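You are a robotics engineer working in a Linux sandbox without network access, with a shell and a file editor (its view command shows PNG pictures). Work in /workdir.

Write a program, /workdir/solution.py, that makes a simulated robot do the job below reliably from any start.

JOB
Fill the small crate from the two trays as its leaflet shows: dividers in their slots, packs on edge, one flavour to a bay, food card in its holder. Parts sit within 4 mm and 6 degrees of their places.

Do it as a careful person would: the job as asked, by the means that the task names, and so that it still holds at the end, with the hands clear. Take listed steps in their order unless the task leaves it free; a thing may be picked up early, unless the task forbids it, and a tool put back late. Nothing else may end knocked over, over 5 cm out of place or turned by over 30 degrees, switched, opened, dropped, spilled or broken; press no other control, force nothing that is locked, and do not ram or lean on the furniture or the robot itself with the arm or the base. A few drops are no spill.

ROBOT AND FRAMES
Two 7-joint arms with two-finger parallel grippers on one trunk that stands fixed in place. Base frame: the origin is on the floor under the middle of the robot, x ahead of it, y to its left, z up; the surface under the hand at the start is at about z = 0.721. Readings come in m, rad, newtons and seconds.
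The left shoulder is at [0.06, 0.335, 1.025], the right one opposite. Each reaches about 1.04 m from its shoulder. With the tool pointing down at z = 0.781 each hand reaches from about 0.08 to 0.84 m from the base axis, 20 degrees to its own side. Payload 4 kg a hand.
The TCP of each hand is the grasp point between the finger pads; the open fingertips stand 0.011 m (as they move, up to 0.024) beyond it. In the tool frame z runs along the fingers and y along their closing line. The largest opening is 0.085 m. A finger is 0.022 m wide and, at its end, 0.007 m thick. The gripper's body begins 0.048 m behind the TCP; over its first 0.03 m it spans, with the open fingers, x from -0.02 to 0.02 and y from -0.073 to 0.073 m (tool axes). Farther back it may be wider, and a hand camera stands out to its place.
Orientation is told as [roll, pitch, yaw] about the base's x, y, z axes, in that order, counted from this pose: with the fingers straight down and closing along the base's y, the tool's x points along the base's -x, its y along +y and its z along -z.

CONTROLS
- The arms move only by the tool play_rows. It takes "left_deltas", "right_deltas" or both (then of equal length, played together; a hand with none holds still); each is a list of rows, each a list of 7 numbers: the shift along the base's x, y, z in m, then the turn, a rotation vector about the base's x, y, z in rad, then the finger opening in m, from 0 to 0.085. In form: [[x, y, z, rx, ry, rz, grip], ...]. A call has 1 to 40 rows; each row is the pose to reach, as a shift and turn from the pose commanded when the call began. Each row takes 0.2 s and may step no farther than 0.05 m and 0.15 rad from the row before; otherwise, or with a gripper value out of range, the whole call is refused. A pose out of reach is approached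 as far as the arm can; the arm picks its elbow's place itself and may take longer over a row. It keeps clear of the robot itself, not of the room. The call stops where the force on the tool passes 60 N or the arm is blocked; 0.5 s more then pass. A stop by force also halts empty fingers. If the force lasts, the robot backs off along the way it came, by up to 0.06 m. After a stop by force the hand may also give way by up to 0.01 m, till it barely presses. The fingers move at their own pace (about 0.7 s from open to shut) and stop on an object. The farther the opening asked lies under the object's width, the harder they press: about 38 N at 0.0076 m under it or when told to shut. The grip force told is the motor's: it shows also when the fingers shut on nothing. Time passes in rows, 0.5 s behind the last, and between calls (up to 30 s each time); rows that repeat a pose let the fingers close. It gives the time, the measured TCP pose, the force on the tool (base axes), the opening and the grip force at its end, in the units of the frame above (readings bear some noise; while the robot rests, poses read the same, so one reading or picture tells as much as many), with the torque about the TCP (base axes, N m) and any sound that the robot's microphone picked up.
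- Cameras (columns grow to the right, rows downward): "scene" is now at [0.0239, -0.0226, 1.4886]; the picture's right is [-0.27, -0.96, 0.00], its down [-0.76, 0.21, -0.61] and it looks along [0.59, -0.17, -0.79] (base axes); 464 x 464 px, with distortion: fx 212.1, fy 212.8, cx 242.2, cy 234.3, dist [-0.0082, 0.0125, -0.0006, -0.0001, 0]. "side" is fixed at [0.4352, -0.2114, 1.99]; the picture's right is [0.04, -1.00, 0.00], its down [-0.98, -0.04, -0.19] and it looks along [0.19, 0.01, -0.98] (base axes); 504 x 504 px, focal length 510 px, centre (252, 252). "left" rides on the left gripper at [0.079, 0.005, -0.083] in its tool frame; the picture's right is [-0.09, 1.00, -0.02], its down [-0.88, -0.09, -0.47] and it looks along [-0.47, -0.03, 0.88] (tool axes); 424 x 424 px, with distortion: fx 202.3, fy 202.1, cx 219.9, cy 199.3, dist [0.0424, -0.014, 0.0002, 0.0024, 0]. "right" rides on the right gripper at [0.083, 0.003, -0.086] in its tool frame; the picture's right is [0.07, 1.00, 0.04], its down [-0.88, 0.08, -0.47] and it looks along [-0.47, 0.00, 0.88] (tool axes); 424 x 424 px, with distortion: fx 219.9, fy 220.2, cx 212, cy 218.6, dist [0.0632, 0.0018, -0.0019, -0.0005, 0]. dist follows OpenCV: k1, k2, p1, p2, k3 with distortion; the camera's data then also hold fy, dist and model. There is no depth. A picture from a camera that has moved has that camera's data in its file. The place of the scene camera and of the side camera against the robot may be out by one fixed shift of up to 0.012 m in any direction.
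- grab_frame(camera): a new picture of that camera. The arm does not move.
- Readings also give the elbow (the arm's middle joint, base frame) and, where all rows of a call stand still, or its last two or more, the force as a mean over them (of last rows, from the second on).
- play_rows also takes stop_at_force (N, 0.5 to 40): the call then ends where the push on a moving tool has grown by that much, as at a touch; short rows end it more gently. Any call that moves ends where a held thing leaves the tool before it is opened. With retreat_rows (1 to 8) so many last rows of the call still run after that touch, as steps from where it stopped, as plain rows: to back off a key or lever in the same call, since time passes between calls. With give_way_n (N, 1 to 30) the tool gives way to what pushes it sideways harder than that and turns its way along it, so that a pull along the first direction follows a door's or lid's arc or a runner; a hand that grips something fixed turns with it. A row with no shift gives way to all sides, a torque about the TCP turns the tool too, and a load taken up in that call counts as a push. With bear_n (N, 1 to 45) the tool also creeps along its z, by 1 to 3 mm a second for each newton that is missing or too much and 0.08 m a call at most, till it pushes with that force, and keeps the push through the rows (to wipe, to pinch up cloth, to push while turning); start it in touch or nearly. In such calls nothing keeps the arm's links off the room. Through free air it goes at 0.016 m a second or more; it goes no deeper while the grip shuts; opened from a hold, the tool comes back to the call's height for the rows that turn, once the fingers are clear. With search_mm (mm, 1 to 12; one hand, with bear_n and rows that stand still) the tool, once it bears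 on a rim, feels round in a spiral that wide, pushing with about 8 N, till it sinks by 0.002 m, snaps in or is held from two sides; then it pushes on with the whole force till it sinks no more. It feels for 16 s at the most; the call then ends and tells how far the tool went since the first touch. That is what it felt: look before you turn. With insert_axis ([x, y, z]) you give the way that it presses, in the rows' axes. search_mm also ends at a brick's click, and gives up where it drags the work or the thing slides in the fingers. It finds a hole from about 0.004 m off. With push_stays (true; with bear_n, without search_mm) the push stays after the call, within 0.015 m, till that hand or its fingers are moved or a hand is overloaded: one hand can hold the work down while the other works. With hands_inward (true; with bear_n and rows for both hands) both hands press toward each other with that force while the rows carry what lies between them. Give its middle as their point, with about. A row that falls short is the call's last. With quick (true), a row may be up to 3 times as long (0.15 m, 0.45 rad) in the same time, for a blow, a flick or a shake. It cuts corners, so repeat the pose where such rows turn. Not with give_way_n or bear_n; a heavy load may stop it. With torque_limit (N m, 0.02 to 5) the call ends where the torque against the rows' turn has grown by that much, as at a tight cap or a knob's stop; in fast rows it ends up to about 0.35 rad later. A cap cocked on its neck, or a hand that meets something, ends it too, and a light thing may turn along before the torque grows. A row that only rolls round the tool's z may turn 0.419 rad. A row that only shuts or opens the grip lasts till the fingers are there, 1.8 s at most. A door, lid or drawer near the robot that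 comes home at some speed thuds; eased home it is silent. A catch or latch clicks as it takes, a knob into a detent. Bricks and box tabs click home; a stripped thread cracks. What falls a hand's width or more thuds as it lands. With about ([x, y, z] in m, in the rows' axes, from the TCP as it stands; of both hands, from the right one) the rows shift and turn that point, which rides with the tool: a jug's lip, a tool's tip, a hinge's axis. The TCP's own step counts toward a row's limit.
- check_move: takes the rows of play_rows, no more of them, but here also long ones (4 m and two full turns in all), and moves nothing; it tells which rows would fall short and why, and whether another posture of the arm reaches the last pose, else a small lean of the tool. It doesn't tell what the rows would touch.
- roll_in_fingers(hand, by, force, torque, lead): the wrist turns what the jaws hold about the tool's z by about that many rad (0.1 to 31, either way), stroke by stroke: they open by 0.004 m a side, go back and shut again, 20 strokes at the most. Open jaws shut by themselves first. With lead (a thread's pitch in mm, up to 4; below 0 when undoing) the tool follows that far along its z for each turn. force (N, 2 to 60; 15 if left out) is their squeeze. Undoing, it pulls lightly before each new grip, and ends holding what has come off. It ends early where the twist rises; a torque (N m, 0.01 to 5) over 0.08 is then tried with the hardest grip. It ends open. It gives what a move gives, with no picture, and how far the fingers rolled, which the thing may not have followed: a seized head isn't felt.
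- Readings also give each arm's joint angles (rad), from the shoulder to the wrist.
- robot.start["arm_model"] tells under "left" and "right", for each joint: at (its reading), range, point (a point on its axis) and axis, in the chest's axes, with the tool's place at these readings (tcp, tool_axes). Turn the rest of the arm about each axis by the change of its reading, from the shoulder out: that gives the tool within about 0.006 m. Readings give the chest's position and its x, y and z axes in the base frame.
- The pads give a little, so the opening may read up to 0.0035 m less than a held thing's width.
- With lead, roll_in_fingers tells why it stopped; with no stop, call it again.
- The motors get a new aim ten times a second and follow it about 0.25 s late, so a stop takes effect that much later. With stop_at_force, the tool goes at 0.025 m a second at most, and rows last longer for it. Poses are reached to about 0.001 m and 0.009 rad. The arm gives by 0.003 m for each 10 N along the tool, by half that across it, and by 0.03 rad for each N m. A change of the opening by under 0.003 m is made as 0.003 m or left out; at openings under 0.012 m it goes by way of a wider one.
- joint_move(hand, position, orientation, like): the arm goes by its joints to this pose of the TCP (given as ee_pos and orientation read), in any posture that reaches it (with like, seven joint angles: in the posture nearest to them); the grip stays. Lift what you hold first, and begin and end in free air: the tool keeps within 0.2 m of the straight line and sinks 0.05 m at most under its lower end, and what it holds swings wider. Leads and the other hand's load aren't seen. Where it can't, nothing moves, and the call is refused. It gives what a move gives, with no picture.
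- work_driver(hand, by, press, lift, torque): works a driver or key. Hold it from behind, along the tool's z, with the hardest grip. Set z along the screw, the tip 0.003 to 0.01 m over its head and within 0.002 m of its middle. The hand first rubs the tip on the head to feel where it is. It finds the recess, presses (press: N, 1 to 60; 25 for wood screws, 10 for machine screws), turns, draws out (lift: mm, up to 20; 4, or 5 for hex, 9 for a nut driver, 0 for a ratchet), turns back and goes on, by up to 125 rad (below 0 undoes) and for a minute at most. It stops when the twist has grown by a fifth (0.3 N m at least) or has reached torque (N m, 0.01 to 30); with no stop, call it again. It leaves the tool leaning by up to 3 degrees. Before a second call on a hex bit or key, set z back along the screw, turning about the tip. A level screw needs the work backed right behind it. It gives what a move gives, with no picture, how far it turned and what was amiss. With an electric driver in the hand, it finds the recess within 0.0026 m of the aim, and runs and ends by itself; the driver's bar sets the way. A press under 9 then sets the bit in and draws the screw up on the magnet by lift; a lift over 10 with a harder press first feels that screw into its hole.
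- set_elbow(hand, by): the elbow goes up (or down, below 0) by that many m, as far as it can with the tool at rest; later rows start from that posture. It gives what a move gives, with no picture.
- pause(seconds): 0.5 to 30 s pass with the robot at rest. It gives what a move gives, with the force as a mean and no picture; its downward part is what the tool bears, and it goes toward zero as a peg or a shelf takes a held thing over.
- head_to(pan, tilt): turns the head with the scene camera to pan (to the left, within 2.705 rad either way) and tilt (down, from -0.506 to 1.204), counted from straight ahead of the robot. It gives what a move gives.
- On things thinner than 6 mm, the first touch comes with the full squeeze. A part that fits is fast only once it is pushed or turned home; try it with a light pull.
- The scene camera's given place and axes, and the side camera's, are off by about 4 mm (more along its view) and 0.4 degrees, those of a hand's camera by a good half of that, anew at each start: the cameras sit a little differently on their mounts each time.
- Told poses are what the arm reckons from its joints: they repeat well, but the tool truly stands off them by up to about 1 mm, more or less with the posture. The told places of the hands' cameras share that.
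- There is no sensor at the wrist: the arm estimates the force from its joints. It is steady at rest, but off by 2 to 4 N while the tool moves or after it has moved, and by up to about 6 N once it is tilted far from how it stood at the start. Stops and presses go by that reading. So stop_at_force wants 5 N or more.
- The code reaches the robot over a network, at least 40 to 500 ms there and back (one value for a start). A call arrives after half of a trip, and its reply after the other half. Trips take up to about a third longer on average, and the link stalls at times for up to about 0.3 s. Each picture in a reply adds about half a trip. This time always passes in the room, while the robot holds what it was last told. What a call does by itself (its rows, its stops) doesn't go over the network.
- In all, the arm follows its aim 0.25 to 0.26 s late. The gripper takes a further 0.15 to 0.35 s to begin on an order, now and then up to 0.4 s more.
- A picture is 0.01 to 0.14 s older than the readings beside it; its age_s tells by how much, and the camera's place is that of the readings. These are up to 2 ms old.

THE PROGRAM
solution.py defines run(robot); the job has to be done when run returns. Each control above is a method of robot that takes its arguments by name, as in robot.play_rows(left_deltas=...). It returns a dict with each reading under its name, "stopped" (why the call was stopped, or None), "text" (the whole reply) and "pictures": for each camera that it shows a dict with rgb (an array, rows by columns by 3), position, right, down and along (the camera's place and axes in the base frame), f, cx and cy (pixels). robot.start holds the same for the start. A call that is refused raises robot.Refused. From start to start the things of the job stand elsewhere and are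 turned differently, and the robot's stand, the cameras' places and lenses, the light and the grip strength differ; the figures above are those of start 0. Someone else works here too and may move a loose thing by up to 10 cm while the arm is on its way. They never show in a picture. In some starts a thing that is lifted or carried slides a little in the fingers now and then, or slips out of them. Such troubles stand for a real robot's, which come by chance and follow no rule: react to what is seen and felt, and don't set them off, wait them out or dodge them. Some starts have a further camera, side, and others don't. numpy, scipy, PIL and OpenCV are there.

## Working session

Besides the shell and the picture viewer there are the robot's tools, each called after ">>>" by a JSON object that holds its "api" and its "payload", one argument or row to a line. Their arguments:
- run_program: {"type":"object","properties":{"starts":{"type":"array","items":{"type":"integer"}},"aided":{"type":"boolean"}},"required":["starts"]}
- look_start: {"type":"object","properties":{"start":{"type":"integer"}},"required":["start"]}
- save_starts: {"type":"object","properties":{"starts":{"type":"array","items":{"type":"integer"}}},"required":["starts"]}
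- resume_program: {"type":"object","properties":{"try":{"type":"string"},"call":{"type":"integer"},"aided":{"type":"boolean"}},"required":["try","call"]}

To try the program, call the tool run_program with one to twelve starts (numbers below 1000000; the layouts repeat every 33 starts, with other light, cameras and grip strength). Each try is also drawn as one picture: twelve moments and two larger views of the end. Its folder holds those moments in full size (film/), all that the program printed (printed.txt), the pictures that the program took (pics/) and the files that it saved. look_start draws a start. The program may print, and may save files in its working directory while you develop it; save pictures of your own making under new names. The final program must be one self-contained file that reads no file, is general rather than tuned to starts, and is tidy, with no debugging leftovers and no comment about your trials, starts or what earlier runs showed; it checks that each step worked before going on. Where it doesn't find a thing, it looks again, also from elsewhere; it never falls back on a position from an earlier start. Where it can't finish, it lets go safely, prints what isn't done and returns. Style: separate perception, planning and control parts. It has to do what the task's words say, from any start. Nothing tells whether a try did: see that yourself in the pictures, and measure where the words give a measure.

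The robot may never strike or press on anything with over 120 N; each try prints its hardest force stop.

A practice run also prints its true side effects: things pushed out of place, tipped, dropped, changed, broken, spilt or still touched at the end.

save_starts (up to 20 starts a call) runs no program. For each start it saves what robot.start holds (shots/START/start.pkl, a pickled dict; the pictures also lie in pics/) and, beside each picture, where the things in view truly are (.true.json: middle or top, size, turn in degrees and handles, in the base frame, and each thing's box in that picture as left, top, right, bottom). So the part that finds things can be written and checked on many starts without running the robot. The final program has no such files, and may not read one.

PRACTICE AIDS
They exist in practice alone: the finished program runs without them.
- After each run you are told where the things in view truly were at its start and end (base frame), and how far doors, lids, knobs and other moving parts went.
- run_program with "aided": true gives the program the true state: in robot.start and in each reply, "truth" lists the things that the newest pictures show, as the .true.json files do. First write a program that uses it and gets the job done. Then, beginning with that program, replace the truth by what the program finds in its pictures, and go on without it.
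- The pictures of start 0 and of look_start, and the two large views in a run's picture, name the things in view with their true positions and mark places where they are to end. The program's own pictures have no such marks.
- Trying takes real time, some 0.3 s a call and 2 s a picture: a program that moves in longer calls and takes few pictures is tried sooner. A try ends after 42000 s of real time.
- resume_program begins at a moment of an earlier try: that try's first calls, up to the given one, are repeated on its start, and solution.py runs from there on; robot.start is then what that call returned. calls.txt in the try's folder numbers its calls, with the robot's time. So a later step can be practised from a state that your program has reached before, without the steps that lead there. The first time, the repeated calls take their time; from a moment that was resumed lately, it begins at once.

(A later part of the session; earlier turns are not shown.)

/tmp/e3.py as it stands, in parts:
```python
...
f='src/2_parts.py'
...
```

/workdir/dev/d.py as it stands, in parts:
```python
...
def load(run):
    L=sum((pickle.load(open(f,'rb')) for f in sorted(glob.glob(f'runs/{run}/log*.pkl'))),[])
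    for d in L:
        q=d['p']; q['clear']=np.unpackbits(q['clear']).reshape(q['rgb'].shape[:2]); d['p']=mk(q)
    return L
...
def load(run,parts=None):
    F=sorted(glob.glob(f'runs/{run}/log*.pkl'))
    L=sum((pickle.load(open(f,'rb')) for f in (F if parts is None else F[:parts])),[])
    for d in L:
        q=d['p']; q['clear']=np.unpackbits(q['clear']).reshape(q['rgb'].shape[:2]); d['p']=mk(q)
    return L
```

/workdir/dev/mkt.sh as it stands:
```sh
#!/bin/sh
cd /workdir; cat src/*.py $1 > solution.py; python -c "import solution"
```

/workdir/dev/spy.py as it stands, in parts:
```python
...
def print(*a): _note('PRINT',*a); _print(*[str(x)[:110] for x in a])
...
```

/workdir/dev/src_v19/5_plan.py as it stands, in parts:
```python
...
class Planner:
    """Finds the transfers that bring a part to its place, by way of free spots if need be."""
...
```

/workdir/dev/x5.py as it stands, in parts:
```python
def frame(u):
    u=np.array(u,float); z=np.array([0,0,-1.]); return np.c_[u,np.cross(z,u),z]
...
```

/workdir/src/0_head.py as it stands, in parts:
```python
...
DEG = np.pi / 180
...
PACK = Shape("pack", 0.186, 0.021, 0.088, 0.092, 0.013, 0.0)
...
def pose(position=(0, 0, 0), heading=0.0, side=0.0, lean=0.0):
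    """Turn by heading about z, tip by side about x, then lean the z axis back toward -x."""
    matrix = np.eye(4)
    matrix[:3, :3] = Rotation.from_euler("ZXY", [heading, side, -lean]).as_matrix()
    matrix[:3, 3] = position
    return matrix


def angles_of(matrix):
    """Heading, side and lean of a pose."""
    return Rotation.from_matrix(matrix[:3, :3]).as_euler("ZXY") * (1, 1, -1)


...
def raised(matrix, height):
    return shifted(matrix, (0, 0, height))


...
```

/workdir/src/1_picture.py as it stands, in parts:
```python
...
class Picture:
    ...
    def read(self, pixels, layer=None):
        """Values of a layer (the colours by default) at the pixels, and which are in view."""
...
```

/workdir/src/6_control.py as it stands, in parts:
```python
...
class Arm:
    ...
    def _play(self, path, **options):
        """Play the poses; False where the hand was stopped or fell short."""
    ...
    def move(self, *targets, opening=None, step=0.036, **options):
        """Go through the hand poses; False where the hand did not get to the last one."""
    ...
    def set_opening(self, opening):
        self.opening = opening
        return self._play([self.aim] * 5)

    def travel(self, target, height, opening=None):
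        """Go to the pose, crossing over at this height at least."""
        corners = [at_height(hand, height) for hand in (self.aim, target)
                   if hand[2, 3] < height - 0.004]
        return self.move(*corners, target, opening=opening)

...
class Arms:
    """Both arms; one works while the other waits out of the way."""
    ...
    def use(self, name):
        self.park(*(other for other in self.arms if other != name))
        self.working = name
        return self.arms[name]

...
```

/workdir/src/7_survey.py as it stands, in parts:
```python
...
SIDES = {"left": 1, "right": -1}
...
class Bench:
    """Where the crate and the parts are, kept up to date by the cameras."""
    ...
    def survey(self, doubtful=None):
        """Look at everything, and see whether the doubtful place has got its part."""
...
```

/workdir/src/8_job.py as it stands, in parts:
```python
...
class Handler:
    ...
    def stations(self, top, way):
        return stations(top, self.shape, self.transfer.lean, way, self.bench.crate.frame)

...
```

>>> {"api": "run_program", "payload": {
  "starts": [134],
  "aided": true
}}

```text
start 134: the program ran to its end; ended at 283 s after 387 calls; force stops 0; side effects: order pandan broken; order strawberry broken; picture: runs/035_start134/film.png
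truly, at the start (base frame, m): small blue crate middle [0.684, 0.119, 0.769], turned -83.0 degrees; card divider middle [0.516, 0.209, 0.756], turned -83.0 degrees; card divider middle [0.541, -0.006, 0.756], turned 97.0 degrees; card divider middle [0.487, 0.205, 0.756], turned -83.0 degrees; card divider middle [0.512, -0.009, 0.756], turned 97.0 degrees; food card middle [0.471, 0.095, 0.76], turned 97.0 degrees; vanilla tray pack middle [0.446, 0.439, 0.767], turned -83.0 degrees; strawberry tray pack middle [0.486, 0.444, 0.767], turned -83.0 degrees; pandan tray pack middle [0.526, 0.448, 0.767], turned -83.0 degrees; chocolate tray pack middle [0.566, 0.453, 0.767], turned -83.0 degrees; strawberry tray pack middle [0.605, 0.457, 0.767], turned -83.0 degrees; orange tray pack middle [0.645, 0.462, 0.767], turned -83.0 degrees; vanilla tray pack middle [0.685, 0.467, 0.767], turned 97.0 degrees; pandan tray pack middle [0.725, 0.471, 0.767], turned 97.0 degrees; chocolate tray pack middle [0.644, -0.241, 0.767], turned 100.0 degrees; pandan tray pack middle [0.605, -0.249, 0.767], turned -78.0 degrees
truly, at the end (base frame, m): small blue crate middle [0.684, 0.119, 0.769], turned -83.0 degrees; card divider middle [0.516, 0.209, 0.756], turned -83.0 degrees; card divider middle [0.541, -0.006, 0.756], turned 97.0 degrees; card divider middle [0.487, 0.205, 0.756], turned -83.0 degrees; card divider middle [0.512, -0.009, 0.756], turned 97.0 degrees; food card middle [0.471, 0.095, 0.76], turned 97.0 degrees; vanilla tray pack middle [0.447, 0.439, 0.767], turned -83.0 degrees; strawberry tray pack middle [0.487, 0.444, 0.767], turned -83.0 degrees; pandan tray pack middle [0.526, 0.448, 0.767], turned -83.0 degrees; chocolate tray pack middle [0.566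, 0.453, 0.767], turned -83.0 degrees; strawberry tray pack middle [0.606, 0.458, 0.767], turned -83.0 degrees; orange tray pack middle [0.645, 0.462, 0.767], turned -83.0 degrees; vanilla tray pack middle [0.685, 0.467, 0.767], turned 97.0 degrees; pandan tray pack middle [0.725, 0.471, 0.767], turned 97.0 degrees; chocolate tray pack middle [0.644, -0.241, 0.767], turned 100.0 degrees; pandan tray pack middle [0.605, -0.249, 0.767], turned -78.0 degrees
```

```bash
cd /workdir && for d in runs/035*; do echo $d; cat $d/x.txt; done
```

```text
runs/035_start134
va l | 20.4/5.4 t2.6 20.4/4.9 20.4/4.8 | 20.4/4.7 t2.6 20.4/4.6 20.4/4.6 | 20.0/15.2 t2.6 20.0/3.6 20.0/4.3 | 20.0/4.4 t2.5 20.0/3.4 20.0/3.8 | 20.0/4.1 t2.6 20.0/4.2 20.0/4.2 | 20.0/3.1 t2.6 20.0/3.8 20.0/4.1
st l | 20.4/5.7 t2.6 20.4/6.4 20.4/5.8 | 20.4/4.2 t2.7 20.4/4.5 20.4/4.7 | 20.4/4.6 t2.8 20.4/4.8 20.4/4.1 | 19.6/0.6! t2.6 20.0/2.1 20.0/2.4
pa l | 20.4/5.2 t2.6 20.4/5.6 20.4/5.0 | 20.4/4.3 t2.6 20.4/5.0 20.4/4.7 | 20.4/3.9 t2.6 20.4/4.0 20.4/4.2 | 19.2/0.5! t2.6 19.2/0.1 19.2/0.1
st l | 20.4/3.7 t2.6 20.4/4.4 20.4/4.6 | 22.8/1.0 t2.6 19.2/0.0 19.2/0.0
```

```bash
cd /workdir && python - <<'E'
L=[l.split() for l in open('runs/035_start134/calls.txt')]
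o=[]
for i in range(2,len(L)-2):
    if L[i][3]=='play_rows' and L[i+1][3]=='grab_frame' and L[i+2][3]=='grab_frame': o.append('%.1f'%(float(L[i][1])-float(L[i-1][1])))
print(o)
import pickle,numpy as np,cv2
V=pickle.load(open('runs/035_start134/v.pkl','rb'))
a=V[-2][2][0][0]; b=V[-1][2]
ims=[a,b[0][0],b[1][0],b[-1][0]]
cv2.imwrite('v/a.png',cv2.resize(np.hstack([i[100:300,150:290] for i in ims]),None,fx=2.5,fy=2.5,interpolation=cv2.INTER_CUBIC)[...,::-1])
E
```

```text
['1.1', '1.3', '1.1', '1.2', '1.1', '1.2', '1.2', '1.2', '1.3', '2.0', '1.5', '1.2', '1.2', '2.1', '1.2', '2.4']
```

View /workdir/v/a.png

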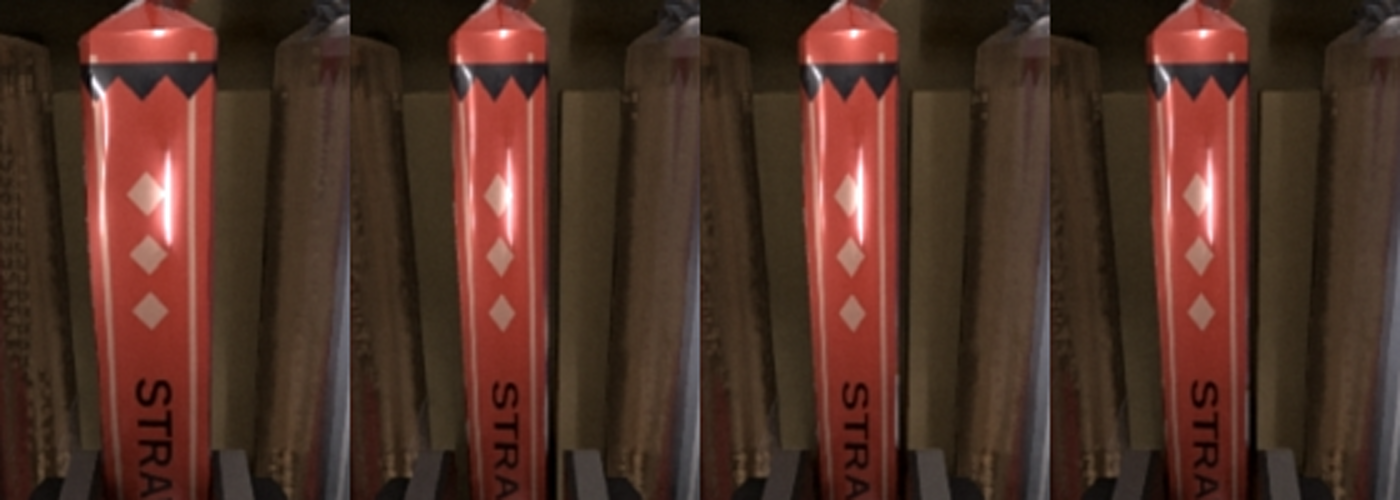

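```bash
cd /workdir && cat > dev/x8.py <<'E'

import pickle
def play(a,G,dz=0,**k):
    other='left' if a.name=='right' else 'right'
    if dz: k[other+'_deltas']=[[0,0,dz*(i+1)/1e3,0,0,0,.085] for i in range(len(G))]
    a.reply=a.robot.play_rows(**{a.name+'_deltas':[[0,0,0,0,0,0,g/1e3] for g in G]},**k); a.stopped=a.reply['stopped'] or ''; a.opening=G[-1]/1e3
def run(robot):
    arms=Arms(robot); b=Bench(robot,arms)
    b.survey(); P=Planner(b.crate.frame); F=open('x.txt','w'); n=0; V=[]
    for sp in b.stock:
        if sp.shape is not PACK or sp.holds is None: continue
        o=[(lean,arm,P.way(sp,arm,lean,P.UPRIGHT)) for lean in P.LEANS for arm in SIDES]; o=[x for x in o if x[2]]
        if not o or n==6: continue
        lean,arm,(_,way)=o[0]; a=arms.use(arm); at=stations(sp.top,PACK,lean,way,b.crate.frame)
        a.travel(at.above,arms.height,.038); a.move(at.above,at.astride,step=.005,stop_at_force=10)
        n+=1; c=(19.2,17.4)[n%2]; out=[c]
        for k in range(5):
            play(a,[38]*3,-4); robot.pause(seconds=.5); t0=robot.pause(seconds=.5)['time']; play(a,[c],12)
            out.append('| t%.1f %.1f/%.1f%s'%(a.reply['time']-t0,a.width*1e3,a.squeeze,'!' if a.stopped else ''))
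            fr=[robot.grab_frame(camera=arm)['pictures'][arm] for _ in range(12)]
            a.reply=robot.pause(seconds=1)
            out.append('%.1f/%.1f'%(a.width*1e3,a.squeeze))
            V.append((n,k,[(f['rgb'],f.get('age_s')) for f in fr],a.squeeze))
            if a.squeeze<2.5: break
        print(sp.holds[:2],arm[0],*out,file=F,flush=True)
        a.set_opening(.034); a.move(at.above,step=.005)
    pickle.dump(V,open('v.pkl','wb'))
E
dev/mkt.sh dev/x8.py
```

```text
(no output)
```

>>> {"api": "run_program", "payload": {
  "starts": [134],
  "aided": true
}}

```text
start 134: the program ran to its end; ended at 385 s after 517 calls; force stops 0; side effects: none; picture: runs/036_start134/film.png
truly, at the start (base frame, m): small blue crate middle [0.684, 0.119, 0.769], turned -83.0 degrees; card divider middle [0.516, 0.209, 0.756], turned -83.0 degrees; card divider middle [0.541, -0.006, 0.756], turned 97.0 degrees; card divider middle [0.487, 0.205, 0.756], turned -83.0 degrees; card divider middle [0.512, -0.009, 0.756], turned 97.0 degrees; food card middle [0.471, 0.095, 0.76], turned 97.0 degrees; vanilla tray pack middle [0.446, 0.439, 0.767], turned -83.0 degrees; strawberry tray pack middle [0.486, 0.444, 0.767], turned -83.0 degrees; pandan tray pack middle [0.526, 0.448, 0.767], turned -83.0 degrees; chocolate tray pack middle [0.566, 0.453, 0.767], turned -83.0 degrees; strawberry tray pack middle [0.605, 0.457, 0.767], turned -83.0 degrees; orange tray pack middle [0.645, 0.462, 0.767], turned -83.0 degrees; vanilla tray pack middle [0.685, 0.467, 0.767], turned 97.0 degrees; pandan tray pack middle [0.725, 0.471, 0.767], turned 97.0 degrees; chocolate tray pack middle [0.644, -0.241, 0.767], turned 100.0 degrees; pandan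 tray pack middle [0.605, -0.249, 0.767], turned -78.0 degrees
truly, at the end (base frame, m): small blue crate middle [0.684, 0.119, 0.769], turned -83.0 degrees; card divider middle [0.516, 0.209, 0.756], turned -83.0 degrees; card divider middle [0.541, -0.006, 0.756], turned 97.0 degrees; card divider middle [0.487, 0.205, 0.756], turned -83.0 degrees; card divider middle [0.512, -0.009, 0.756], turned 97.0 degrees; food card middle [0.471, 0.095, 0.76], turned 97.0 degrees; vanilla tray pack middle [0.446, 0.439, 0.767], turned -83.0 degrees; strawberry tray pack middle [0.487, 0.444, 0.767], turned -83.0 degrees; pandan tray pack middle [0.527, 0.449, 0.767], turned -83.0 degrees; chocolate tray pack middle [0.566, 0.453, 0.767], turned -83.0 degrees; strawberry tray pack middle [0.606, 0.458, 0.767], turned -83.0 degrees; orange tray pack middle [0.646, 0.462, 0.767], turned -83.0 degrees; vanilla tray pack middle [0.685, 0.467, 0.767], turned 97.0 degrees; pandan tray pack middle [0.725, 0.471, 0.767], turned 97.0 degrees; chocolate tray pack middle [0.644, -0.241, 0.767], turned 100.0 degrees; pandan tray pack middle [0.605, -0.249, 0.767], turned -78.0 degrees
```

```bash
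cd /workdir && cat runs/036*/x.txt; python - <<'E'
import pickle,numpy as np,cv2
V=pickle.load(open('/workdir/runs/036_start134/v.pkl','rb'))
R=[np.vstack([f[0][283:291,170:260] for f in v[2]]) for v in V]
R=[np.pad(r,((0,3),(0,3),(0,0)),constant_values=255) for r in R]
while len(R)%7: R.append(R[0]*0)
cv2.imwrite('/workdir/v/a.png',cv2.resize(np.vstack([np.hstack(R[i:i+7]) for i in range(0,len(R),7)]),None,fx=2.4,fy=2,interpolation=cv2.INTER_CUBIC)[...,::-1])
E
```

```text
va l 17.4 | t1.3 20.0/10.2 20.0/10.8 | t1.2 20.0/10.7 20.0/10.6 | t1.2 20.0/8.1 19.6/11.0 | t1.2 20.0/8.5 19.6/10.8 | t1.3 20.0/9.0 19.6/11.3
st l 19.2 | t1.2 20.4/7.4 20.4/7.5 | t1.2 20.4/5.3 20.4/5.0 | t1.2 20.4/4.4 20.4/4.5 | t1.3 19.2/11.5 20.0/1.8
pa l 17.4 | t1.2 19.2/10.8 19.2/10.8 | t1.2 19.2/10.6 19.2/11.2 | t1.3 19.2/8.3 19.2/8.7 | t1.3 19.2/8.4 19.2/7.6 | t1.4 19.2/8.0 19.2/8.2
ch l 19.2 | t1.3 21.2/19.4 21.2/19.5 | t1.3 21.2/19.6 21.2/19.8 | t1.2 21.2/19.8 21.2/19.7 | t1.3 21.2/20.0 21.2/20.4 | t1.3 21.2/19.6 21.2/18.9
st l 17.4 | t1.2 19.2/9.9 19.2/10.1 | t1.3 19.6/8.3 19.6/8.1 | t1.2 19.6/7.8 19.6/7.7 | t1.2 19.6/7.7 19.6/8.0 | t1.3 19.6/7.6 19.6/8.3
or l 19.2 | t1.2 20.4/4.7 20.4/4.1 | t1.3 19.2/12.3 20.0/1.6
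```

View /workdir/v/a.png

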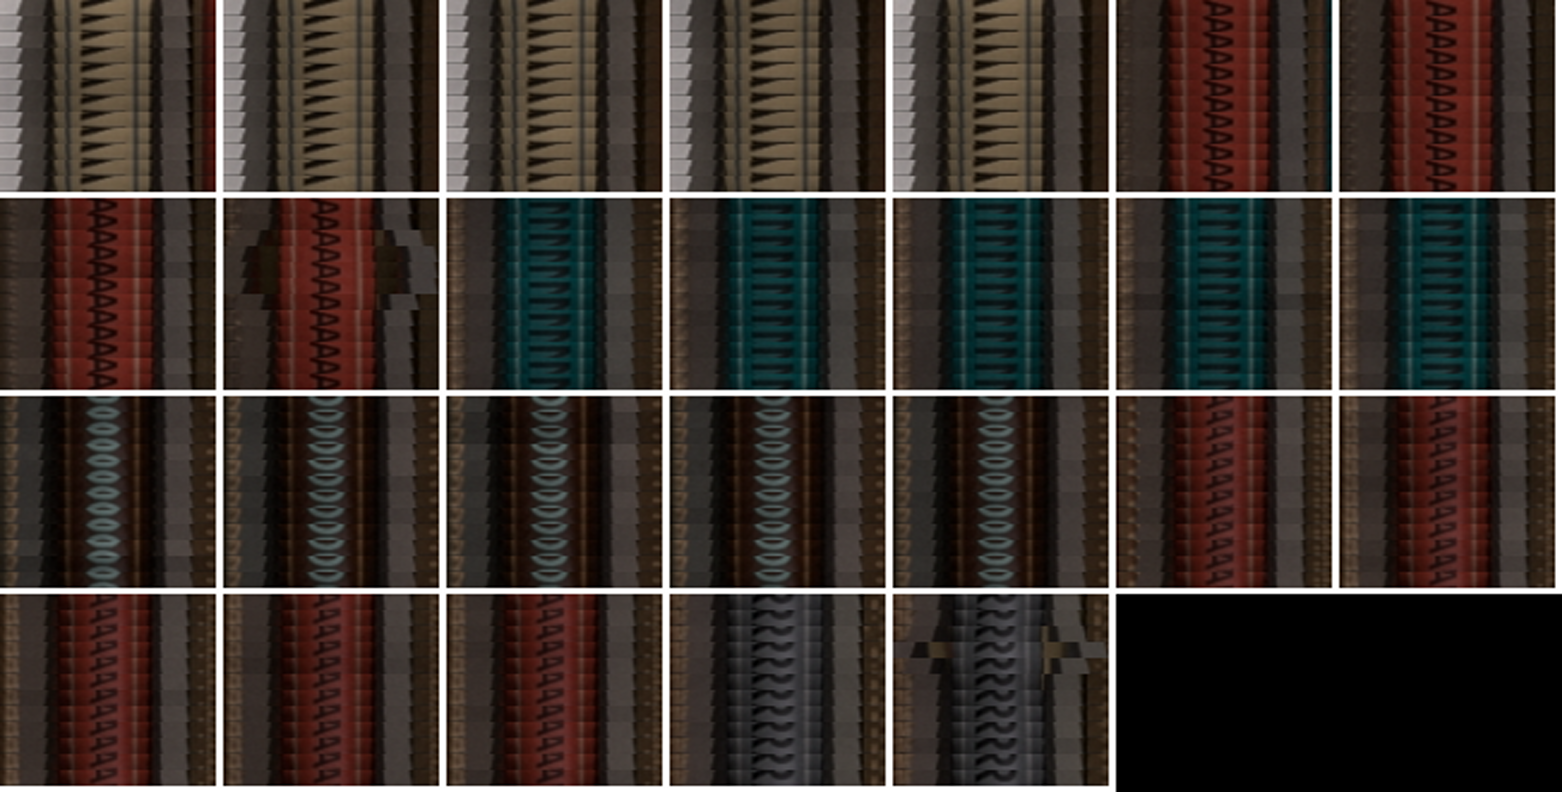

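```bash
cd /workdir && cat > dev/x9.py <<'E'

def pl(a,poses,g,**k):
    a.opening=g/1e3; return a._play(poses,**k)
def variant(name,a,H,k,c):
    s=(-1)**k; U=H@pose(lean=-angles_of(H)[2]); T=lambda **kw: U@pose(**kw)@np.linalg.inv(U)@H
    if name=='off': G=T(position=(0,s*.0035,0)); a.move(G,opening=.034,step=.003); t=a.reply['time']; pl(a,[G],c)
    if name=='yaw': G=T(heading=s*7*DEG); a.move(G,opening=.034,step=.005); t=a.reply['time']; pl(a,[G],c)
    if name=='side': G=T(side=s*6*DEG); a.move(G,opening=.034,step=.005); t=a.reply['time']; pl(a,[G],c)
    if name=='desc': a.move(raised(H,.008),opening=.034,step=.005); t=a.reply['time']; pl(a,[H],c)
    if name=='rise': a.move(raised(H,-.004),opening=.034,step=.005); t=a.reply['time']; pl(a,[raised(H,z/1e3) for z in (-2,0,2,4,6)],c)
    if name=='slide': a.move(T(position=(0,s*.003,0)),opening=.034,step=.003); t=a.reply['time']; pl(a,[T(position=(0,s*y/1e3,0)) for y in (1.5,0,-1.5,-3)],c)
    if name=='quick': a.move(H,opening=.034); t=a.reply['time']; pl(a,[H],c,quick=True)
    if name=='give': a.move(H,opening=.034); t=a.reply['time']; pl(a,[H],c,give_way_n=20)
    return a.reply['time']-t
NAMES='off yaw side desc rise slide quick give'.split()
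def run(robot):
    arms=Arms(robot); b=Bench(robot,arms)
    b.survey(); P=Planner(b.crate.frame); F=open('x.txt','w'); n=int(b.crate.frame[0,3]*1e3)
    for sp in b.stock:
        if sp.shape is not PACK or sp.holds in (None,'chocolate'): continue
        o=[(lean,arm,P.way(sp,arm,lean,P.UPRIGHT)) for lean in P.LEANS for arm in SIDES]; o=[x for x in o if x[2]]
        if not o: continue
        lean,arm,(_,way)=o[0]; a=arms.use(arm); at=stations(sp.top,PACK,lean,way,b.crate.frame)
        a.travel(at.above,arms.height,.034); a.move(at.above,at.astride,step=.005,stop_at_force=10)
        n+=1; name=NAMES[n%len(NAMES)]; out=[]
        for k in range(10):
            dt=variant(name,a,at.astride,k,19.2); bad='left' in a.stopped; f0=a.squeeze; w0=a.width
            a.reply=robot.pause(seconds=1.5)
            out.append('%s%.1f/%.0f%s'%('(%.1f/%.0f)'%(w0*1e3,f0) if abs(f0-a.squeeze)>2 else '',a.width*1e3,a.squeeze,'!'*bad))
            if bad or a.squeeze<2.7: break
            a.set_opening(.034)
        print(name,'t%.1f'%dt,sp.holds[:2],arm[0],len(out),*out,file=F,flush=True)
        a.set_opening(.034); a.move(at.astride,at.above,step=.005)
E
dev/mkt.sh dev/x9.py
```

```text
(no output)
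```

>>> {"api": "run_program", "payload": {
  "starts": [118,134,137],
  "aided": true
}}

```text
start 118: the program ran to its end; ended at 409 s after 168 calls; force stops 0; side effects: order pandan broken; order pandan broken; order orange broken; picture: runs/037_start118/film.png
truly, at the start (base frame, m): small blue crate middle [0.766, -0.211, 0.762], turned -99.0 degrees; card divider middle [0.628, -0.08, 0.749], turned -99.0 degrees; card divider middle [0.594, -0.293, 0.749], turned 81.0 degrees; card divider middle [0.6, -0.075, 0.749], turned -99.0 degrees; card divider middle [0.566, -0.288, 0.749], turned 81.0 degrees; food card middle [0.564, -0.169, 0.753], turned 83.0 degrees; vanilla tray pack middle [0.624, 0.171, 0.76], turned -99.0 degrees; strawberry tray pack middle [0.664, 0.164, 0.76], turned -99.0 degrees; pandan tray pack middle [0.703, 0.158, 0.76], turned -99.0 degrees; chocolate tray pack middle [0.743, 0.151, 0.76], turned -99.0 degrees; strawberry tray pack middle [0.782, 0.145, 0.76], turned -99.0 degrees; orange tray pack middle [0.822, 0.138, 0.76], turned -99.0 degrees; vanilla tray pack middle [0.861, 0.131, 0.76], turned 81.0 degrees; pandan tray pack middle [0.9, 0.125, 0.76], turned 81.0 degrees; chocolate tray pack middle [0.543, -0.529, 0.76], turned 83.0 degrees; pandan tray pack middle [0.742, -0.552, 0.76], turned 83.0 degrees
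truly, at the end (base frame, m): small blue crate middle [0.766, -0.211, 0.762], turned -99.0 degrees; card divider middle [0.628, -0.08, 0.749], turned -99.0 degrees; card divider middle [0.594, -0.293, 0.749], turned 81.0 degrees; card divider middle [0.6, -0.075, 0.749], turned -99.0 degrees; card divider middle [0.566, -0.288, 0.749], turned 81.0 degrees; food card middle [0.564, -0.169, 0.753], turned 83.0 degrees; vanilla tray pack middle [0.626, 0.171, 0.76], turned -100.0 degrees; strawberry tray pack middle [0.666, 0.164, 0.76], turned -99.0 degrees; pandan tray pack middle [0.706, 0.157, 0.76], turned -99.0 degrees; chocolate tray pack middle [0.743, 0.15, 0.76], turned -99.0 degrees; strawberry tray pack middle [0.782, 0.144, 0.76], turned -99.0 degrees; orange tray pack middle [0.822, 0.138, 0.76], turned -99.0 degrees; vanilla tray pack middle [0.861, 0.131, 0.76], turned 81.0 degrees; pandan tray pack middle [0.901, 0.124, 0.76], turned 81.0 degrees; chocolate tray pack middle [0.544, -0.529, 0.76], turned 83.0 degrees; pandan tray pack middle [0.743, -0.552, 0.76], turned 83.0 degrees

start 134: the program ran to its end; ended at 591 s after 251 calls; force stops 0; side effects: order strawberry broken; order orange broken; order vanilla broken; order orange broken; picture: runs/037_start134/film.png
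truly, at the start (base frame, m): small blue crate middle [0.684, 0.119, 0.769], turned -83.0 degrees; card divider middle [0.516, 0.209, 0.756], turned -83.0 degrees; card divider middle [0.541, -0.006, 0.756], turned 97.0 degrees; card divider middle [0.487, 0.205, 0.756], turned -83.0 degrees; card divider middle [0.512, -0.009, 0.756], turned 97.0 degrees; food card middle [0.471, 0.095, 0.76], turned 97.0 degrees; vanilla tray pack middle [0.446, 0.439, 0.767], turned -83.0 degrees; strawberry tray pack middle [0.486, 0.444, 0.767], turned -83.0 degrees; pandan tray pack middle [0.526, 0.448, 0.767], turned -83.0 degrees; chocolate tray pack middle [0.566, 0.453, 0.767], turned -83.0 degrees; strawberry tray pack middle [0.605, 0.457, 0.767], turned -83.0 degrees; orange tray pack middle [0.645, 0.462, 0.767], turned -83.0 degrees; vanilla tray pack middle [0.685, 0.467, 0.767], turned 97.0 degrees; pandan tray pack middle [0.725, 0.471, 0.767], turned 97.0 degrees; chocolate tray pack middle [0.644, -0.241, 0.767], turned 100.0 degrees; pandan tray pack middle [0.605, -0.249, 0.767], turned -78.0 degrees
truly, at the end (base frame, m): small blue crate middle [0.684, 0.119, 0.769], turned -83.0 degrees; card divider middle [0.516, 0.209, 0.756], turned -83.0 degrees; card divider middle [0.541, -0.006, 0.756], turned 97.0 degrees; card divider middle [0.487, 0.205, 0.756], turned -83.0 degrees; card divider middle [0.512, -0.009, 0.756], turned 97.0 degrees; food card middle [0.471, 0.095, 0.76], turned 97.0 degrees; vanilla tray pack middle [0.447, 0.439, 0.767], turned -85.0 degrees; strawberry tray pack middle [0.482, 0.443, 0.767], turned -83.0 degrees; pandan tray pack middle [0.528, 0.449, 0.767], turned -84.0 degrees; chocolate tray pack middle [0.566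, 0.453, 0.767], turned -84.0 degrees; strawberry tray pack middle [0.605, 0.457, 0.767], turned -84.0 degrees; orange tray pack middle [0.648, 0.462, 0.767], turned -84.0 degrees; vanilla tray pack middle [0.685, 0.466, 0.767], turned 96.0 degrees; pandan tray pack middle [0.725, 0.472, 0.767], turned 97.0 degrees; chocolate tray pack middle [0.644, -0.241, 0.767], turned 101.0 degrees; pandan tray pack middle [0.607, -0.248, 0.767], turned -78.0 degrees

start 137: the program ran to its end; ended at 446 s after 173 calls; force stops 0; side effects: order vanilla broken; order strawberry broken; order orange broken; order vanilla broken; order pandan broken; order orange broken; picture: runs/037_start137/film.png
truly, at the start (base frame, m): small blue crate middle [0.7, 0.029, 0.779], turned -84.0 degrees; card divider middle [0.526, 0.133, 0.766], turned -82.0 degrees; card divider middle [0.554, -0.081, 0.766], turned 98.0 degrees; card divider middle [0.497, 0.129, 0.766], turned -82.0 degrees; card divider middle [0.525, -0.085, 0.766], turned 98.0 degrees; food card middle [0.475, 0.021, 0.77], turned 98.0 degrees; vanilla tray pack middle [0.451, 0.368, 0.777], turned -82.0 degrees; strawberry tray pack middle [0.491, 0.373, 0.777], turned -82.0 degrees; pandan tray pack middle [0.53, 0.379, 0.777], turned -82.0 degrees; chocolate tray pack middle [0.57, 0.385, 0.777], turned -82.0 degrees; strawberry tray pack middle [0.61, 0.39, 0.777], turned -82.0 degrees; orange tray pack middle [0.649, 0.396, 0.777], turned -82.0 degrees; vanilla tray pack middle [0.614, -0.321, 0.777], turned 98.0 degrees; pandan tray pack middle [0.728, 0.407, 0.777], turned 98.0 degrees; chocolate tray pack middle [0.733, -0.305, 0.777], turned 97.0 degrees; pandan tray pack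 middle [0.689, 0.401, 0.777], turned 98.0 degrees
truly, at the end (base frame, m): small blue crate middle [0.7, 0.029, 0.779], turned -84.0 degrees; card divider middle [0.526, 0.133, 0.766], turned -82.0 degrees; card divider middle [0.554, -0.081, 0.766], turned 98.0 degrees; card divider middle [0.497, 0.129, 0.766], turned -82.0 degrees; card divider middle [0.525, -0.085, 0.766], turned 98.0 degrees; food card middle [0.475, 0.021, 0.77], turned 98.0 degrees; vanilla tray pack middle [0.454, 0.368, 0.777], turned -82.0 degrees; strawberry tray pack middle [0.491, 0.373, 0.777], turned -79.0 degrees; pandan tray pack middle [0.528, 0.378, 0.777], turned -82.0 degrees; chocolate tray pack middle [0.57, 0.385, 0.777], turned -82.0 degrees; strawberry tray pack middle [0.609, 0.391, 0.777], turned -82.0 degrees; orange tray pack middle [0.648, 0.396, 0.777], turned -82.0 degrees; vanilla tray pack middle [0.614, -0.321, 0.777], turned 94.0 degrees; pandan tray pack middle [0.728, 0.407, 0.777], turned 99.0 degrees; chocolate tray pack middle [0.733, -0.305, 0.777], turned 97.0 degrees; pandan tray pack middle [0.691, 0.402, 0.777], turned 98.0 degrees
```

```bash
cd /workdir && cat runs/037*/x.txt | sort
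```

```text
desc t1.3 pa l 2 (20.0/2)18.8/8 19.6/2
desc t1.3 pa r 1 (18.9/12)18.9/0
desc t1.3 va r 2 20.4/4 (19.2/12)19.2/0
desc t1.5 st l 3 (19.2/13)19.8/3 19.5/4 19.8/2
give t1.3 va r 2 20.8/5 (18.9/12)20.0/0
give t2.6 pa l 1 19.6/3!
give t2.6 va r 1 19.5/0!
off t1.2 or r 1 (19.6/13)20.0/1
off t1.4 va l 2 20.5/5 (19.5/12)20.5/0
off t2.2 or r 4 20.4/6 20.4/5 (19.2/13)19.6/3 19.2/0!
off t2.5 st r 1 19.5/3!
quick t1.2 va l 3 20.4/4 20.4/4 (19.6/14)19.6/0
quick t1.3 pa l 2 20.4/5 (17.5/25)19.6/0
quick t1.5 pa l 1 (18.9/12)19.8/1
rise t2.0 va l 5 20.0/7 20.4/5 20.4/4 20.4/4 19.6/1!
rise t2.2 or l 4 20.5/6 20.5/5 20.5/5 18.9/0!
rise t2.2 st l 1 19.6/0!
side t1.2 pa r 10 20.8/6 20.8/8 20.8/5 20.8/7 20.8/5 20.4/8 20.8/6 20.4/8 20.8/5 20.8/7
side t1.3 or r 2 20.8/6 (18.5/9)19.6/2
side t1.8 or r 1 (20.5/8)18.9/0
side t2.1 st l 7 20.8/6 20.8/8 20.8/5 20.8/8 20.8/6 20.8/8 (20.0/4)19.6/0
side t2.3 pa l 1 (29.1/0)19.5/3!
slide t2.0 or l 1 19.2/0!
slide t2.1 st l 1 19.2/2!
slide t2.4 pa l 3 20.5/6 20.5/5 19.5/0!
yaw t1.0 or r 3 21.2/10 21.2/9 (20.4/10)19.2/0
yaw t1.1 va l 10 21.6/9 21.6/10 21.6/8 21.6/10 21.6/9 21.6/10 21.6/8 21.6/10 21.6/8 21.6/8
yaw t1.9 va r 4 21.1/11 21.1/8 20.8/6 19.5/0
yaw t2.2 st r 6 20.8/9 20.8/5 20.8/7 20.4/9 20.8/6 20.0/3!
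yaw t2.4 st l 1 19.5/2!
```

```bash
cd /workdir && python - <<'E'
import numpy as np
for r in ('033_start131','033_start134'):
    L=[l.split() for l in open(f'runs/{r}/calls.txt')]
    i=max(k for k,l in enumerate(L) if l[3]=='grab_frame')
    t=np.array([float(l[1]) for l in L[i:]]); d=np.diff(t)
    print(r,' '.join('%.1f'%x for x in d[:135]))
E
grep -B4 "! 283\|! 213\|! 275\|! 298" runs/032_start1{18,20,34}/notes.txt | grep "T call" | cut -c1-170
```

```text
033_start131 7.8 4.4 3.3 0.9 1.8 1.4 1.7 1.6 1.8 1.3 1.8 1.4 1.7 1.4 1.7 1.2 1.8 1.3 1.8 1.7 1.8 1.4 2.0 1.3 1.8 1.4 1.9 1.4 2.0 1.3 1.8 1.4 1.9 1.4 1.8 1.3 1.8 1.3 1.8 1.4 1.5 1.8 1.7 1.4 1.7 2.0 3.0 2.8 3.1 1.0 1.8 1.4 1.8 1.3 1.8 1.3 1.8 1.3 1.8 1.3 1.6 1.4 1.7 1.4 1.7 1.4 1.8 1.3 1.8 1.4 1.7 1.4 1.8 1.3 1.8 1.4 1.7 1.4 1.8 1.3 1.8 1.3 2.0 1.4 1.9 1.4 1.8 1.3 1.8 1.4 1.7 2.0 2.9 2.8 3.2 1.0 1.7 1.4 1.8 1.3 1.8 1.2 1.8 1.4 1.7 1.2 1.8 1.5 1.8 1.3 1.6 1.4 1.7 1.4 1.8 1.5 1.8 1.4 1.7 1.4 1.8 1.5 1.8 1.4 1.7 1.4 1.7 1.4 1.8 1.3 1.8 1.6 1.9 1.4 1.8
033_start134 8.3 5.0 3.3 1.0 1.7 1.4 1.8 1.3 1.8 1.8 1.7 1.4 1.8 1.3 1.8 1.3 1.8 1.4 1.7 1.2 2.0 1.4 1.4 1.7 1.6 1.7 1.6 1.8 1.3 1.8 1.5 1.6 1.8 1.7 1.4 1.8 1.3 1.8 1.3 1.8 1.3 1.8 1.4 1.8 1.3 1.8 1.9 3.0 2.8 3.2 1.0 1.9 1.4 1.7 1.4 1.8 1.6 1.8 1.3 1.8 1.3 2.0 1.4 1.8 1.4 1.7 1.4 1.9 1.4 1.5 1.8 1.4 1.7 1.4 1.8 1.5 1.8 1.3 2.0 1.4 1.7 1.4 1.7 1.4 1.8 1.4 1.7 1.8 1.7 1.4 1.8 1.3 1.8 1.9 3.0 2.8 3.1 1.0 1.8 1.3 2.0 1.3 1.8 1.4 1.8 1.5 1.6 1.4 1.7 1.4 1.7 1.6 1.8 1.5 2.0 1.4 1.2 1.7 1.4 1.8 1.3 1.8 1.4 1.7 1.4 1.7 1.4 1.8 1.3 1.8 1.4 1.7 1.2 2.1 1.4
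runs/032_start118/notes.txt-T call 278 t 671.8 pandan right lean 15 [180.   1.   1.   0.] [0. 0. 0. 0.] [  27. -341.] > [  0. 102.]
runs/032_start120/notes.txt-T call 208 t 553.0 pandan left lean 5 [  0. -24. -11. -10.] [ 0. -0. -0. -0.] [ 74. 390.] > [-164.  424.]
runs/032_start134/notes.txt-T call 271 t 663.1 orange right lean 5 [ 0. -0. -0. -0.] [0. 0. 0. 0.] [-205. -364.] > [   0. -132.]
```

```bash
cd /workdir && python - <<'E'
s=open('dev/x9.py').read()
a=s.index('def variant'); b=s.index('def run')
s=s[:a]+'''SEQ={'dither':[19.2,19.6]*4+[19.2],'relax':[18,18,18.2,18.4,18.6,18.8,19,19.2],'pulse':[16]+[19.2]*5,
 'creep':[20.4,20.4,20.2,20,19.8,19.6,19.4,19.2,19.2],'ramp':[31,28,25,22.2,19.2,19.2,19.2,19.2],'slow':list(np.arange(33.2,19,-.5)),
 'dither2':[19.2,17.9]*4+[19.2],'fine':[20.4]*5+list(np.arange(20.4,18.9,-.05))}
def variant(name,a,H,k,c):
    a.move(H,opening=.034); t=a.reply['time']; G=SEQ[name]; n=len(G)
    R=[[0,0,.003*((n-1-i)%2),0,0,0,float(g)/1e3] for i,g in enumerate(G)]
    if n%2: R=[[0,0,.003,0,0,0,.034]]+R
    a.reply=a.robot.play_rows(**{a.name+'_deltas':R}); a.stopped=a.reply['stopped'] or ''; a.opening=G[-1]/1e3
    if a.stopped: a.aim=a.hand
    return a.reply['time']-t
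NAMES=list(SEQ)
'''+s[b:]
open('dev/x10.py','w').write(s)
E
dev/mkt.sh dev/x10.py
```

```text
(no output)
```

>>> {"api": "run_program", "payload": {
  "starts": [134,137],
  "aided": true
}}

```text
start 134: the program ran to its end; ended at 655 s after 287 calls; force stops 1, the hardest at 60 N; side effects: order pandan broken; order orange broken; order vanilla broken; order pandan broken; order orange broken; order vanilla broken; picture: runs/038_start134/film.png
truly, at the start (base frame, m): small blue crate middle [0.684, 0.119, 0.769], turned -83.0 degrees; card divider middle [0.516, 0.209, 0.756], turned -83.0 degrees; card divider middle [0.541, -0.006, 0.756], turned 97.0 degrees; card divider middle [0.487, 0.205, 0.756], turned -83.0 degrees; card divider middle [0.512, -0.009, 0.756], turned 97.0 degrees; food card middle [0.471, 0.095, 0.76], turned 97.0 degrees; vanilla tray pack middle [0.446, 0.439, 0.767], turned -83.0 degrees; strawberry tray pack middle [0.486, 0.444, 0.767], turned -83.0 degrees; pandan tray pack middle [0.526, 0.448, 0.767], turned -83.0 degrees; chocolate tray pack middle [0.566, 0.453, 0.767], turned -83.0 degrees; strawberry tray pack middle [0.605, 0.457, 0.767], turned -83.0 degrees; orange tray pack middle [0.645, 0.462, 0.767], turned -83.0 degrees; vanilla tray pack middle [0.685, 0.467, 0.767], turned 97.0 degrees; pandan tray pack middle [0.725, 0.471, 0.767], turned 97.0 degrees; chocolate tray pack middle [0.644, -0.241, 0.767], turned 100.0 degrees; pandan tray pack middle [0.605, -0.249, 0.767], turned -78.0 degrees
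truly, at the end (base frame, m): small blue crate middle [0.684, 0.119, 0.769], turned -83.0 degrees; card divider middle [0.516, 0.209, 0.756], turned -83.0 degrees; card divider middle [0.541, -0.006, 0.756], turned 97.0 degrees; card divider middle [0.487, 0.205, 0.756], turned -83.0 degrees; card divider middle [0.512, -0.009, 0.756], turned 97.0 degrees; food card middle [0.471, 0.095, 0.76], turned 97.0 degrees; vanilla tray pack middle [0.447, 0.44, 0.767], turned -84.0 degrees; strawberry tray pack middle [0.487, 0.444, 0.767], turned -83.0 degrees; pandan tray pack middle [0.526, 0.449, 0.767], turned -83.0 degrees; chocolate tray pack middle [0.566, 0.453, 0.767], turned -83.0 degrees; strawberry tray pack middle [0.606, 0.458, 0.767], turned -83.0 degrees; orange tray pack middle [0.645, 0.463, 0.767], turned -83.0 degrees; vanilla tray pack middle [0.685, 0.466, 0.767], turned 97.0 degrees; pandan tray pack middle [0.724, 0.472, 0.767], turned 97.0 degrees; chocolate tray pack middle [0.644, -0.241, 0.767], turned 100.0 degrees; pandan tray pack middle [0.605, -0.249, 0.767], turned -79.0 degrees

start 137: the program ran to its end; ended at 585 s after 226 calls; force stops 0; side effects: order vanilla broken; order vanilla broken; order orange broken; order strawberry broken; picture: runs/038_start137/film.png
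truly, at the start (base frame, m): small blue crate middle [0.7, 0.029, 0.779], turned -84.0 degrees; card divider middle [0.526, 0.133, 0.766], turned -82.0 degrees; card divider middle [0.554, -0.081, 0.766], turned 98.0 degrees; card divider middle [0.497, 0.129, 0.766], turned -82.0 degrees; card divider middle [0.525, -0.085, 0.766], turned 98.0 degrees; food card middle [0.475, 0.021, 0.77], turned 98.0 degrees; vanilla tray pack middle [0.451, 0.368, 0.777], turned -82.0 degrees; strawberry tray pack middle [0.491, 0.373, 0.777], turned -82.0 degrees; pandan tray pack middle [0.53, 0.379, 0.777], turned -82.0 degrees; chocolate tray pack middle [0.57, 0.385, 0.777], turned -82.0 degrees; strawberry tray pack middle [0.61, 0.39, 0.777], turned -82.0 degrees; orange tray pack middle [0.649, 0.396, 0.777], turned -82.0 degrees; vanilla tray pack middle [0.614, -0.321, 0.777], turned 98.0 degrees; pandan tray pack middle [0.728, 0.407, 0.777], turned 98.0 degrees; chocolate tray pack middle [0.733, -0.305, 0.777], turned 97.0 degrees; pandan tray pack middle [0.689, 0.401, 0.777], turned 98.0 degrees
truly, at the end (base frame, m): small blue crate middle [0.7, 0.029, 0.779], turned -84.0 degrees; card divider middle [0.526, 0.133, 0.766], turned -82.0 degrees; card divider middle [0.554, -0.081, 0.766], turned 98.0 degrees; card divider middle [0.497, 0.129, 0.766], turned -82.0 degrees; card divider middle [0.525, -0.085, 0.766], turned 98.0 degrees; food card middle [0.475, 0.021, 0.77], turned 98.0 degrees; vanilla tray pack middle [0.451, 0.368, 0.777], turned -82.0 degrees; strawberry tray pack middle [0.49, 0.374, 0.777], turned -82.0 degrees; pandan tray pack middle [0.53, 0.379, 0.777], turned -82.0 degrees; chocolate tray pack middle [0.57, 0.385, 0.777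], turned -82.0 degrees; strawberry tray pack middle [0.611, 0.39, 0.777], turned -82.0 degrees; orange tray pack middle [0.649, 0.396, 0.777], turned -82.0 degrees; vanilla tray pack middle [0.615, -0.321, 0.777], turned 98.0 degrees; pandan tray pack middle [0.729, 0.407, 0.777], turned 98.0 degrees; chocolate tray pack middle [0.734, -0.305, 0.777], turned 97.0 degrees; pandan tray pack middle [0.688, 0.401, 0.777], turned 98.0 degrees
```

```bash
cd /workdir && cat runs/038*/x.txt | sort
```

```text
creep t2.6 pa l 1 19.2/0
creep t3.1 va r 1 19.6/0
creep t3.5 st l 1 19.8/4!
dither t2.6 or r 1 18.8/0
dither t3.3 st r 3 19.8/10 19.8/4 19.5/0
dither t3.4 va l 2 20.5/5 18.9/0
dither2 t3.1 va l 6 20.0/10 19.6/10 19.6/9 19.6/10 19.6/9 17.6/0
dither2 t3.6 pa l 1 19.5/0
fine t4.3 va r 1 20.5/4!
fine t5.1 pa l 1 21.6/0!
pulse t1.8 st l 2 20.4/5 20.0/2
pulse t2.3 pa r 4 20.4/6 20.4/5 20.4/4 20.0/1
pulse t2.4 pa l 1 19.2/1
pulse t2.5 or r 1 19.5/0
ramp t2.4 st l 8 20.4/6 20.4/5 20.4/5 20.4/5 20.4/5 20.4/5 20.4/4 19.2/0!
ramp t2.6 or l 1 19.2/2!
relax t2.1 or r 10 20.0/8 20.4/8 20.4/8 19.6/3 19.2/6 19.6/4 19.2/8 19.2/6 19.6/4 19.2/9
relax t2.2 va l 10 20.4/8 20.4/8 20.4/8 20.4/8 20.4/8 20.4/8 20.4/8 20.4/8 20.4/8 20.4/8
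relax t2.4 st l 10 19.8/9 19.8/8 19.8/8 19.8/8 19.8/8 19.8/8 19.8/8 19.8/9 19.8/8 19.8/8
relax t2.9 va r 10 19.8/10 19.8/9 19.8/9 19.8/9 19.8/8 19.8/8 19.8/9 19.8/9 19.8/8 19.2/0
slow t7.3 or l 6 20.4/5 20.4/5 20.4/8 20.4/5 20.4/4 19.2/0!
slow t7.8 pa l 4 20.5/7 20.5/5 20.5/5 19.8/5!
```

```bash
cd /workdir && python - <<'E'
import re,glob,numpy as np
for f in sorted(glob.glob('runs/01[0-9]*/notes.txt')+glob.glob('runs/02*/notes.txt')+glob.glob('runs/032*/notes.txt')):
    S=[];P=[];kind=None
    for l in open(f):
        if l.startswith('T call'): kind=l.split()[5]; first=True
        m=re.search(r'held .* w ([\d.]+) f (\d+)',l)
        if m and first:
            first=False
            if kind=='divider': S.append(int(m[2]))
            elif kind not in('chocolate','food'): P.append('%s/%s'%(m[1],m[2]))
    print(f[5:-10],S[:4],len(P),*P[:9])
E
grep -n "0.01[789]" dev/src_v19/8_job.py | head
```

```text
010_start4 [25, 25, 24, 25] 0
010_start7 [22] 0
011_start0 [34, 34, 34, 34] 1 20.4/8
011_start4 [25, 25, 25, 25] 12 20.0/10 20.0/10 20.0/8 20.0/9 19.7/9 20.0/9 19.7/7 20.0/8 20.0/9
011_start7 [22, 22, 22, 23] 9 20.4/5 20.4/7 20.4/6 20.4/7 20.4/7 20.4/7 20.4/7 20.4/7 20.4/8
012_start0 [34, 34, 34, 34] 13 20.4/8 20.4/8 20.4/8 20.4/7 20.4/8 20.4/7 20.4/7 20.4/8 20.4/8
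012_start1 [30, 30, 30, 30] 12 20.5/8 20.5/7 20.5/7 20.5/7 20.1/9 20.1/9 20.5/7 20.5/7 20.5/6
012_start13 [28, 28, 29, 28] 12 20.5/8 20.5/7 20.5/6 20.5/7 20.5/7 20.5/6 20.5/6 20.5/6 20.5/6
012_start14 [39, 39, 39, 39] 13 20.5/10 20.5/8 20.5/9 20.5/9 20.5/8 20.5/8 20.5/8 20.5/9 20.5/8
012_start19 [33, 33, 33, 33] 15 20.3/8 20.3/8 20.3/7 20.3/8 20.3/7 19.6/8 20.3/7 19.2/7 19.6/6
012_start21 [34, 34, 34, 34] 15 20.0/10 20.0/11 19.5/8 20.0/10 19.5/10 20.0/10 19.5/10 19.2/8 19.2/5
012_start23 [39, 39, 39, 38] 13 20.0/8 20.0/8 20.0/8 19.6/8 19.3/7 19.6/7 20.0/9 19.6/8 20.0/7
012_start26 [31, 31, 31, 31] 3 20.0/7 20.0/7 20.0/7
012_start6 [20, 20, 20, 20] 13 20.4/6 20.4/5 20.4/6 20.4/4 20.4/5 20.4/5 20.4/5 20.4/4 20.4/5
012_start8 [22, 22, 22, 22] 0
013_start13 [28, 28, 28, 28] 11 20.5/8 20.5/7 20.5/8 20.5/7 20.5/7 20.5/6 20.5/6 20.5/7 20.5/7
013_start26 [31, 31, 31, 31] 13 20.0/8 20.0/7 20.0/7 20.0/7 20.0/7 20.0/7 20.5/8 20.5/6 20.5/7
013_start6 [20, 21, 21, 20] 6 20.4/6 20.4/6 20.4/5 20.4/5 20.4/4 20.4/4
013_start8 [22, 22, 22, 22] 13 20.3/5 20.3/6 20.3/6 20.3/5 20.3/5 20.3/6 20.9/5 20.3/6 20.9/5
014_start6 [21, 20] 0
015_start6 [20, 20, 20, 20] 0
016_start13 [] 0
017_start13 [] 0
018_start13 [] 2 20.5/7 20.5/7
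019_start100 [26, 25, 25, 25] 12 20.5/7 20.5/6 20.5/6 20.5/6 20.5/5 20.5/6 20.5/6 20.5/6 20.5/7
019_start105 [19, 20, 20, 19] 12 20.5/6 20.5/5 20.5/5 20.5/5 20.5/4 20.5/5 20.5/5 20.5/5 20.5/5
019_start113 [23, 23, 23, 24] 13 19.9/7 20.3/6 20.3/6 19.9/7 19.9/6 19.9/7 20.3/6 20.3/6 19.9/7
019_start118 [38, 38, 38, 38] 13 20.0/8 20.0/8 20.0/8 20.0/9 19.6/7 18.5/3 19.6/6 19.2/6 17.9/0
019_start119 [38, 38, 38, 38] 11 20.3/8 20.3/8 20.3/9 20.3/8 20.3/8 20.3/9 20.3/8 20.3/8 20.3/8
019_start120 [37, 37, 38, 37] 5 19.7/10 19.7/8 18.0/0 18.3/0 19.1/8
019_start122 [33, 33, 33, 33] 13 20.1/8 20.1/8 20.1/7 20.1/7 20.1/7 20.1/6 20.1/8 20.1/7 20.1/7
019_start129 [29, 29, 29, 29] 13 20.0/9 20.0/8 20.0/9 20.0/8 20.0/9 20.0/8 20.0/8 20.0/9 20.0/9
019_start131 [21, 21, 21, 21] 8 20.4/6 20.4/5 20.4/5 20.4/5 20.4/5 20.4/5 20.4/5 20.4/6
019_start99 [35, 35, 35, 35] 13 20.0/8 20.0/8 20.0/8 20.0/8 20.0/8 20.0/9 20.0/8 20.0/8 20.0/8
032_start100 [25, 25, 26, 25] 12 20.5/8 20.5/9 20.5/8 20.5/9 20.5/9 20.5/9 20.5/8 20.5/9 20.5/8
032_start118 [38, 37, 38, 38] 3 18.9/10 19.2/9 18.9/7
032_start119 [38, 38, 38, 38] 14 20.0/12 20.0/12 20.0/11 20.0/10 20.0/11 20.0/11 20.0/11 20.0/12 20.0/11
032_start120 [36, 37, 37, 37] 15 19.1/11 19.1/12 19.1/10 18.3/5 19.1/7 18.8/8 19.1/9 14.5/2 18.8/10
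032_start131 [21, 21, 21, 21] 12 20.4/7 20.4/6 20.4/6 20.4/7 20.4/6 20.4/7 20.4/7 20.4/8 20.4/7
032_start134 [36, 36, 36, 36] 12 19.2/11 18.8/10 19.2/10 19.6/9 19.2/10 19.2/9 20.0/11 19.6/11 19.2/10
032_start137 [39, 39, 39, 39] 12 19.2/10 19.2/8 19.2/11 18.9/10 19.5/11 19.5/10 19.5/8 18.2/4 19.5/11
032_start141 [26, 26, 26, 26] 12 20.4/7 20.4/10 20.4/8 20.4/9 20.4/9 20.4/9 20.4/9 20.4/9 20.4/9
032_start149 [34, 35, 35, 34] 12 19.9/8 19.9/7 19.9/8 19.9/8 19.9/8 19.9/8 19.9/8 19.9/8 19.9/8
032_start154 [26, 26, 26, 26] 12 20.3/8 20.3/9 20.3/9 20.3/10 20.3/8 20.3/8 20.3/8 20.3/8 20.3/8
7:            PACK: Openings(0.032, 0.027, 0.018, 0.026)}
```

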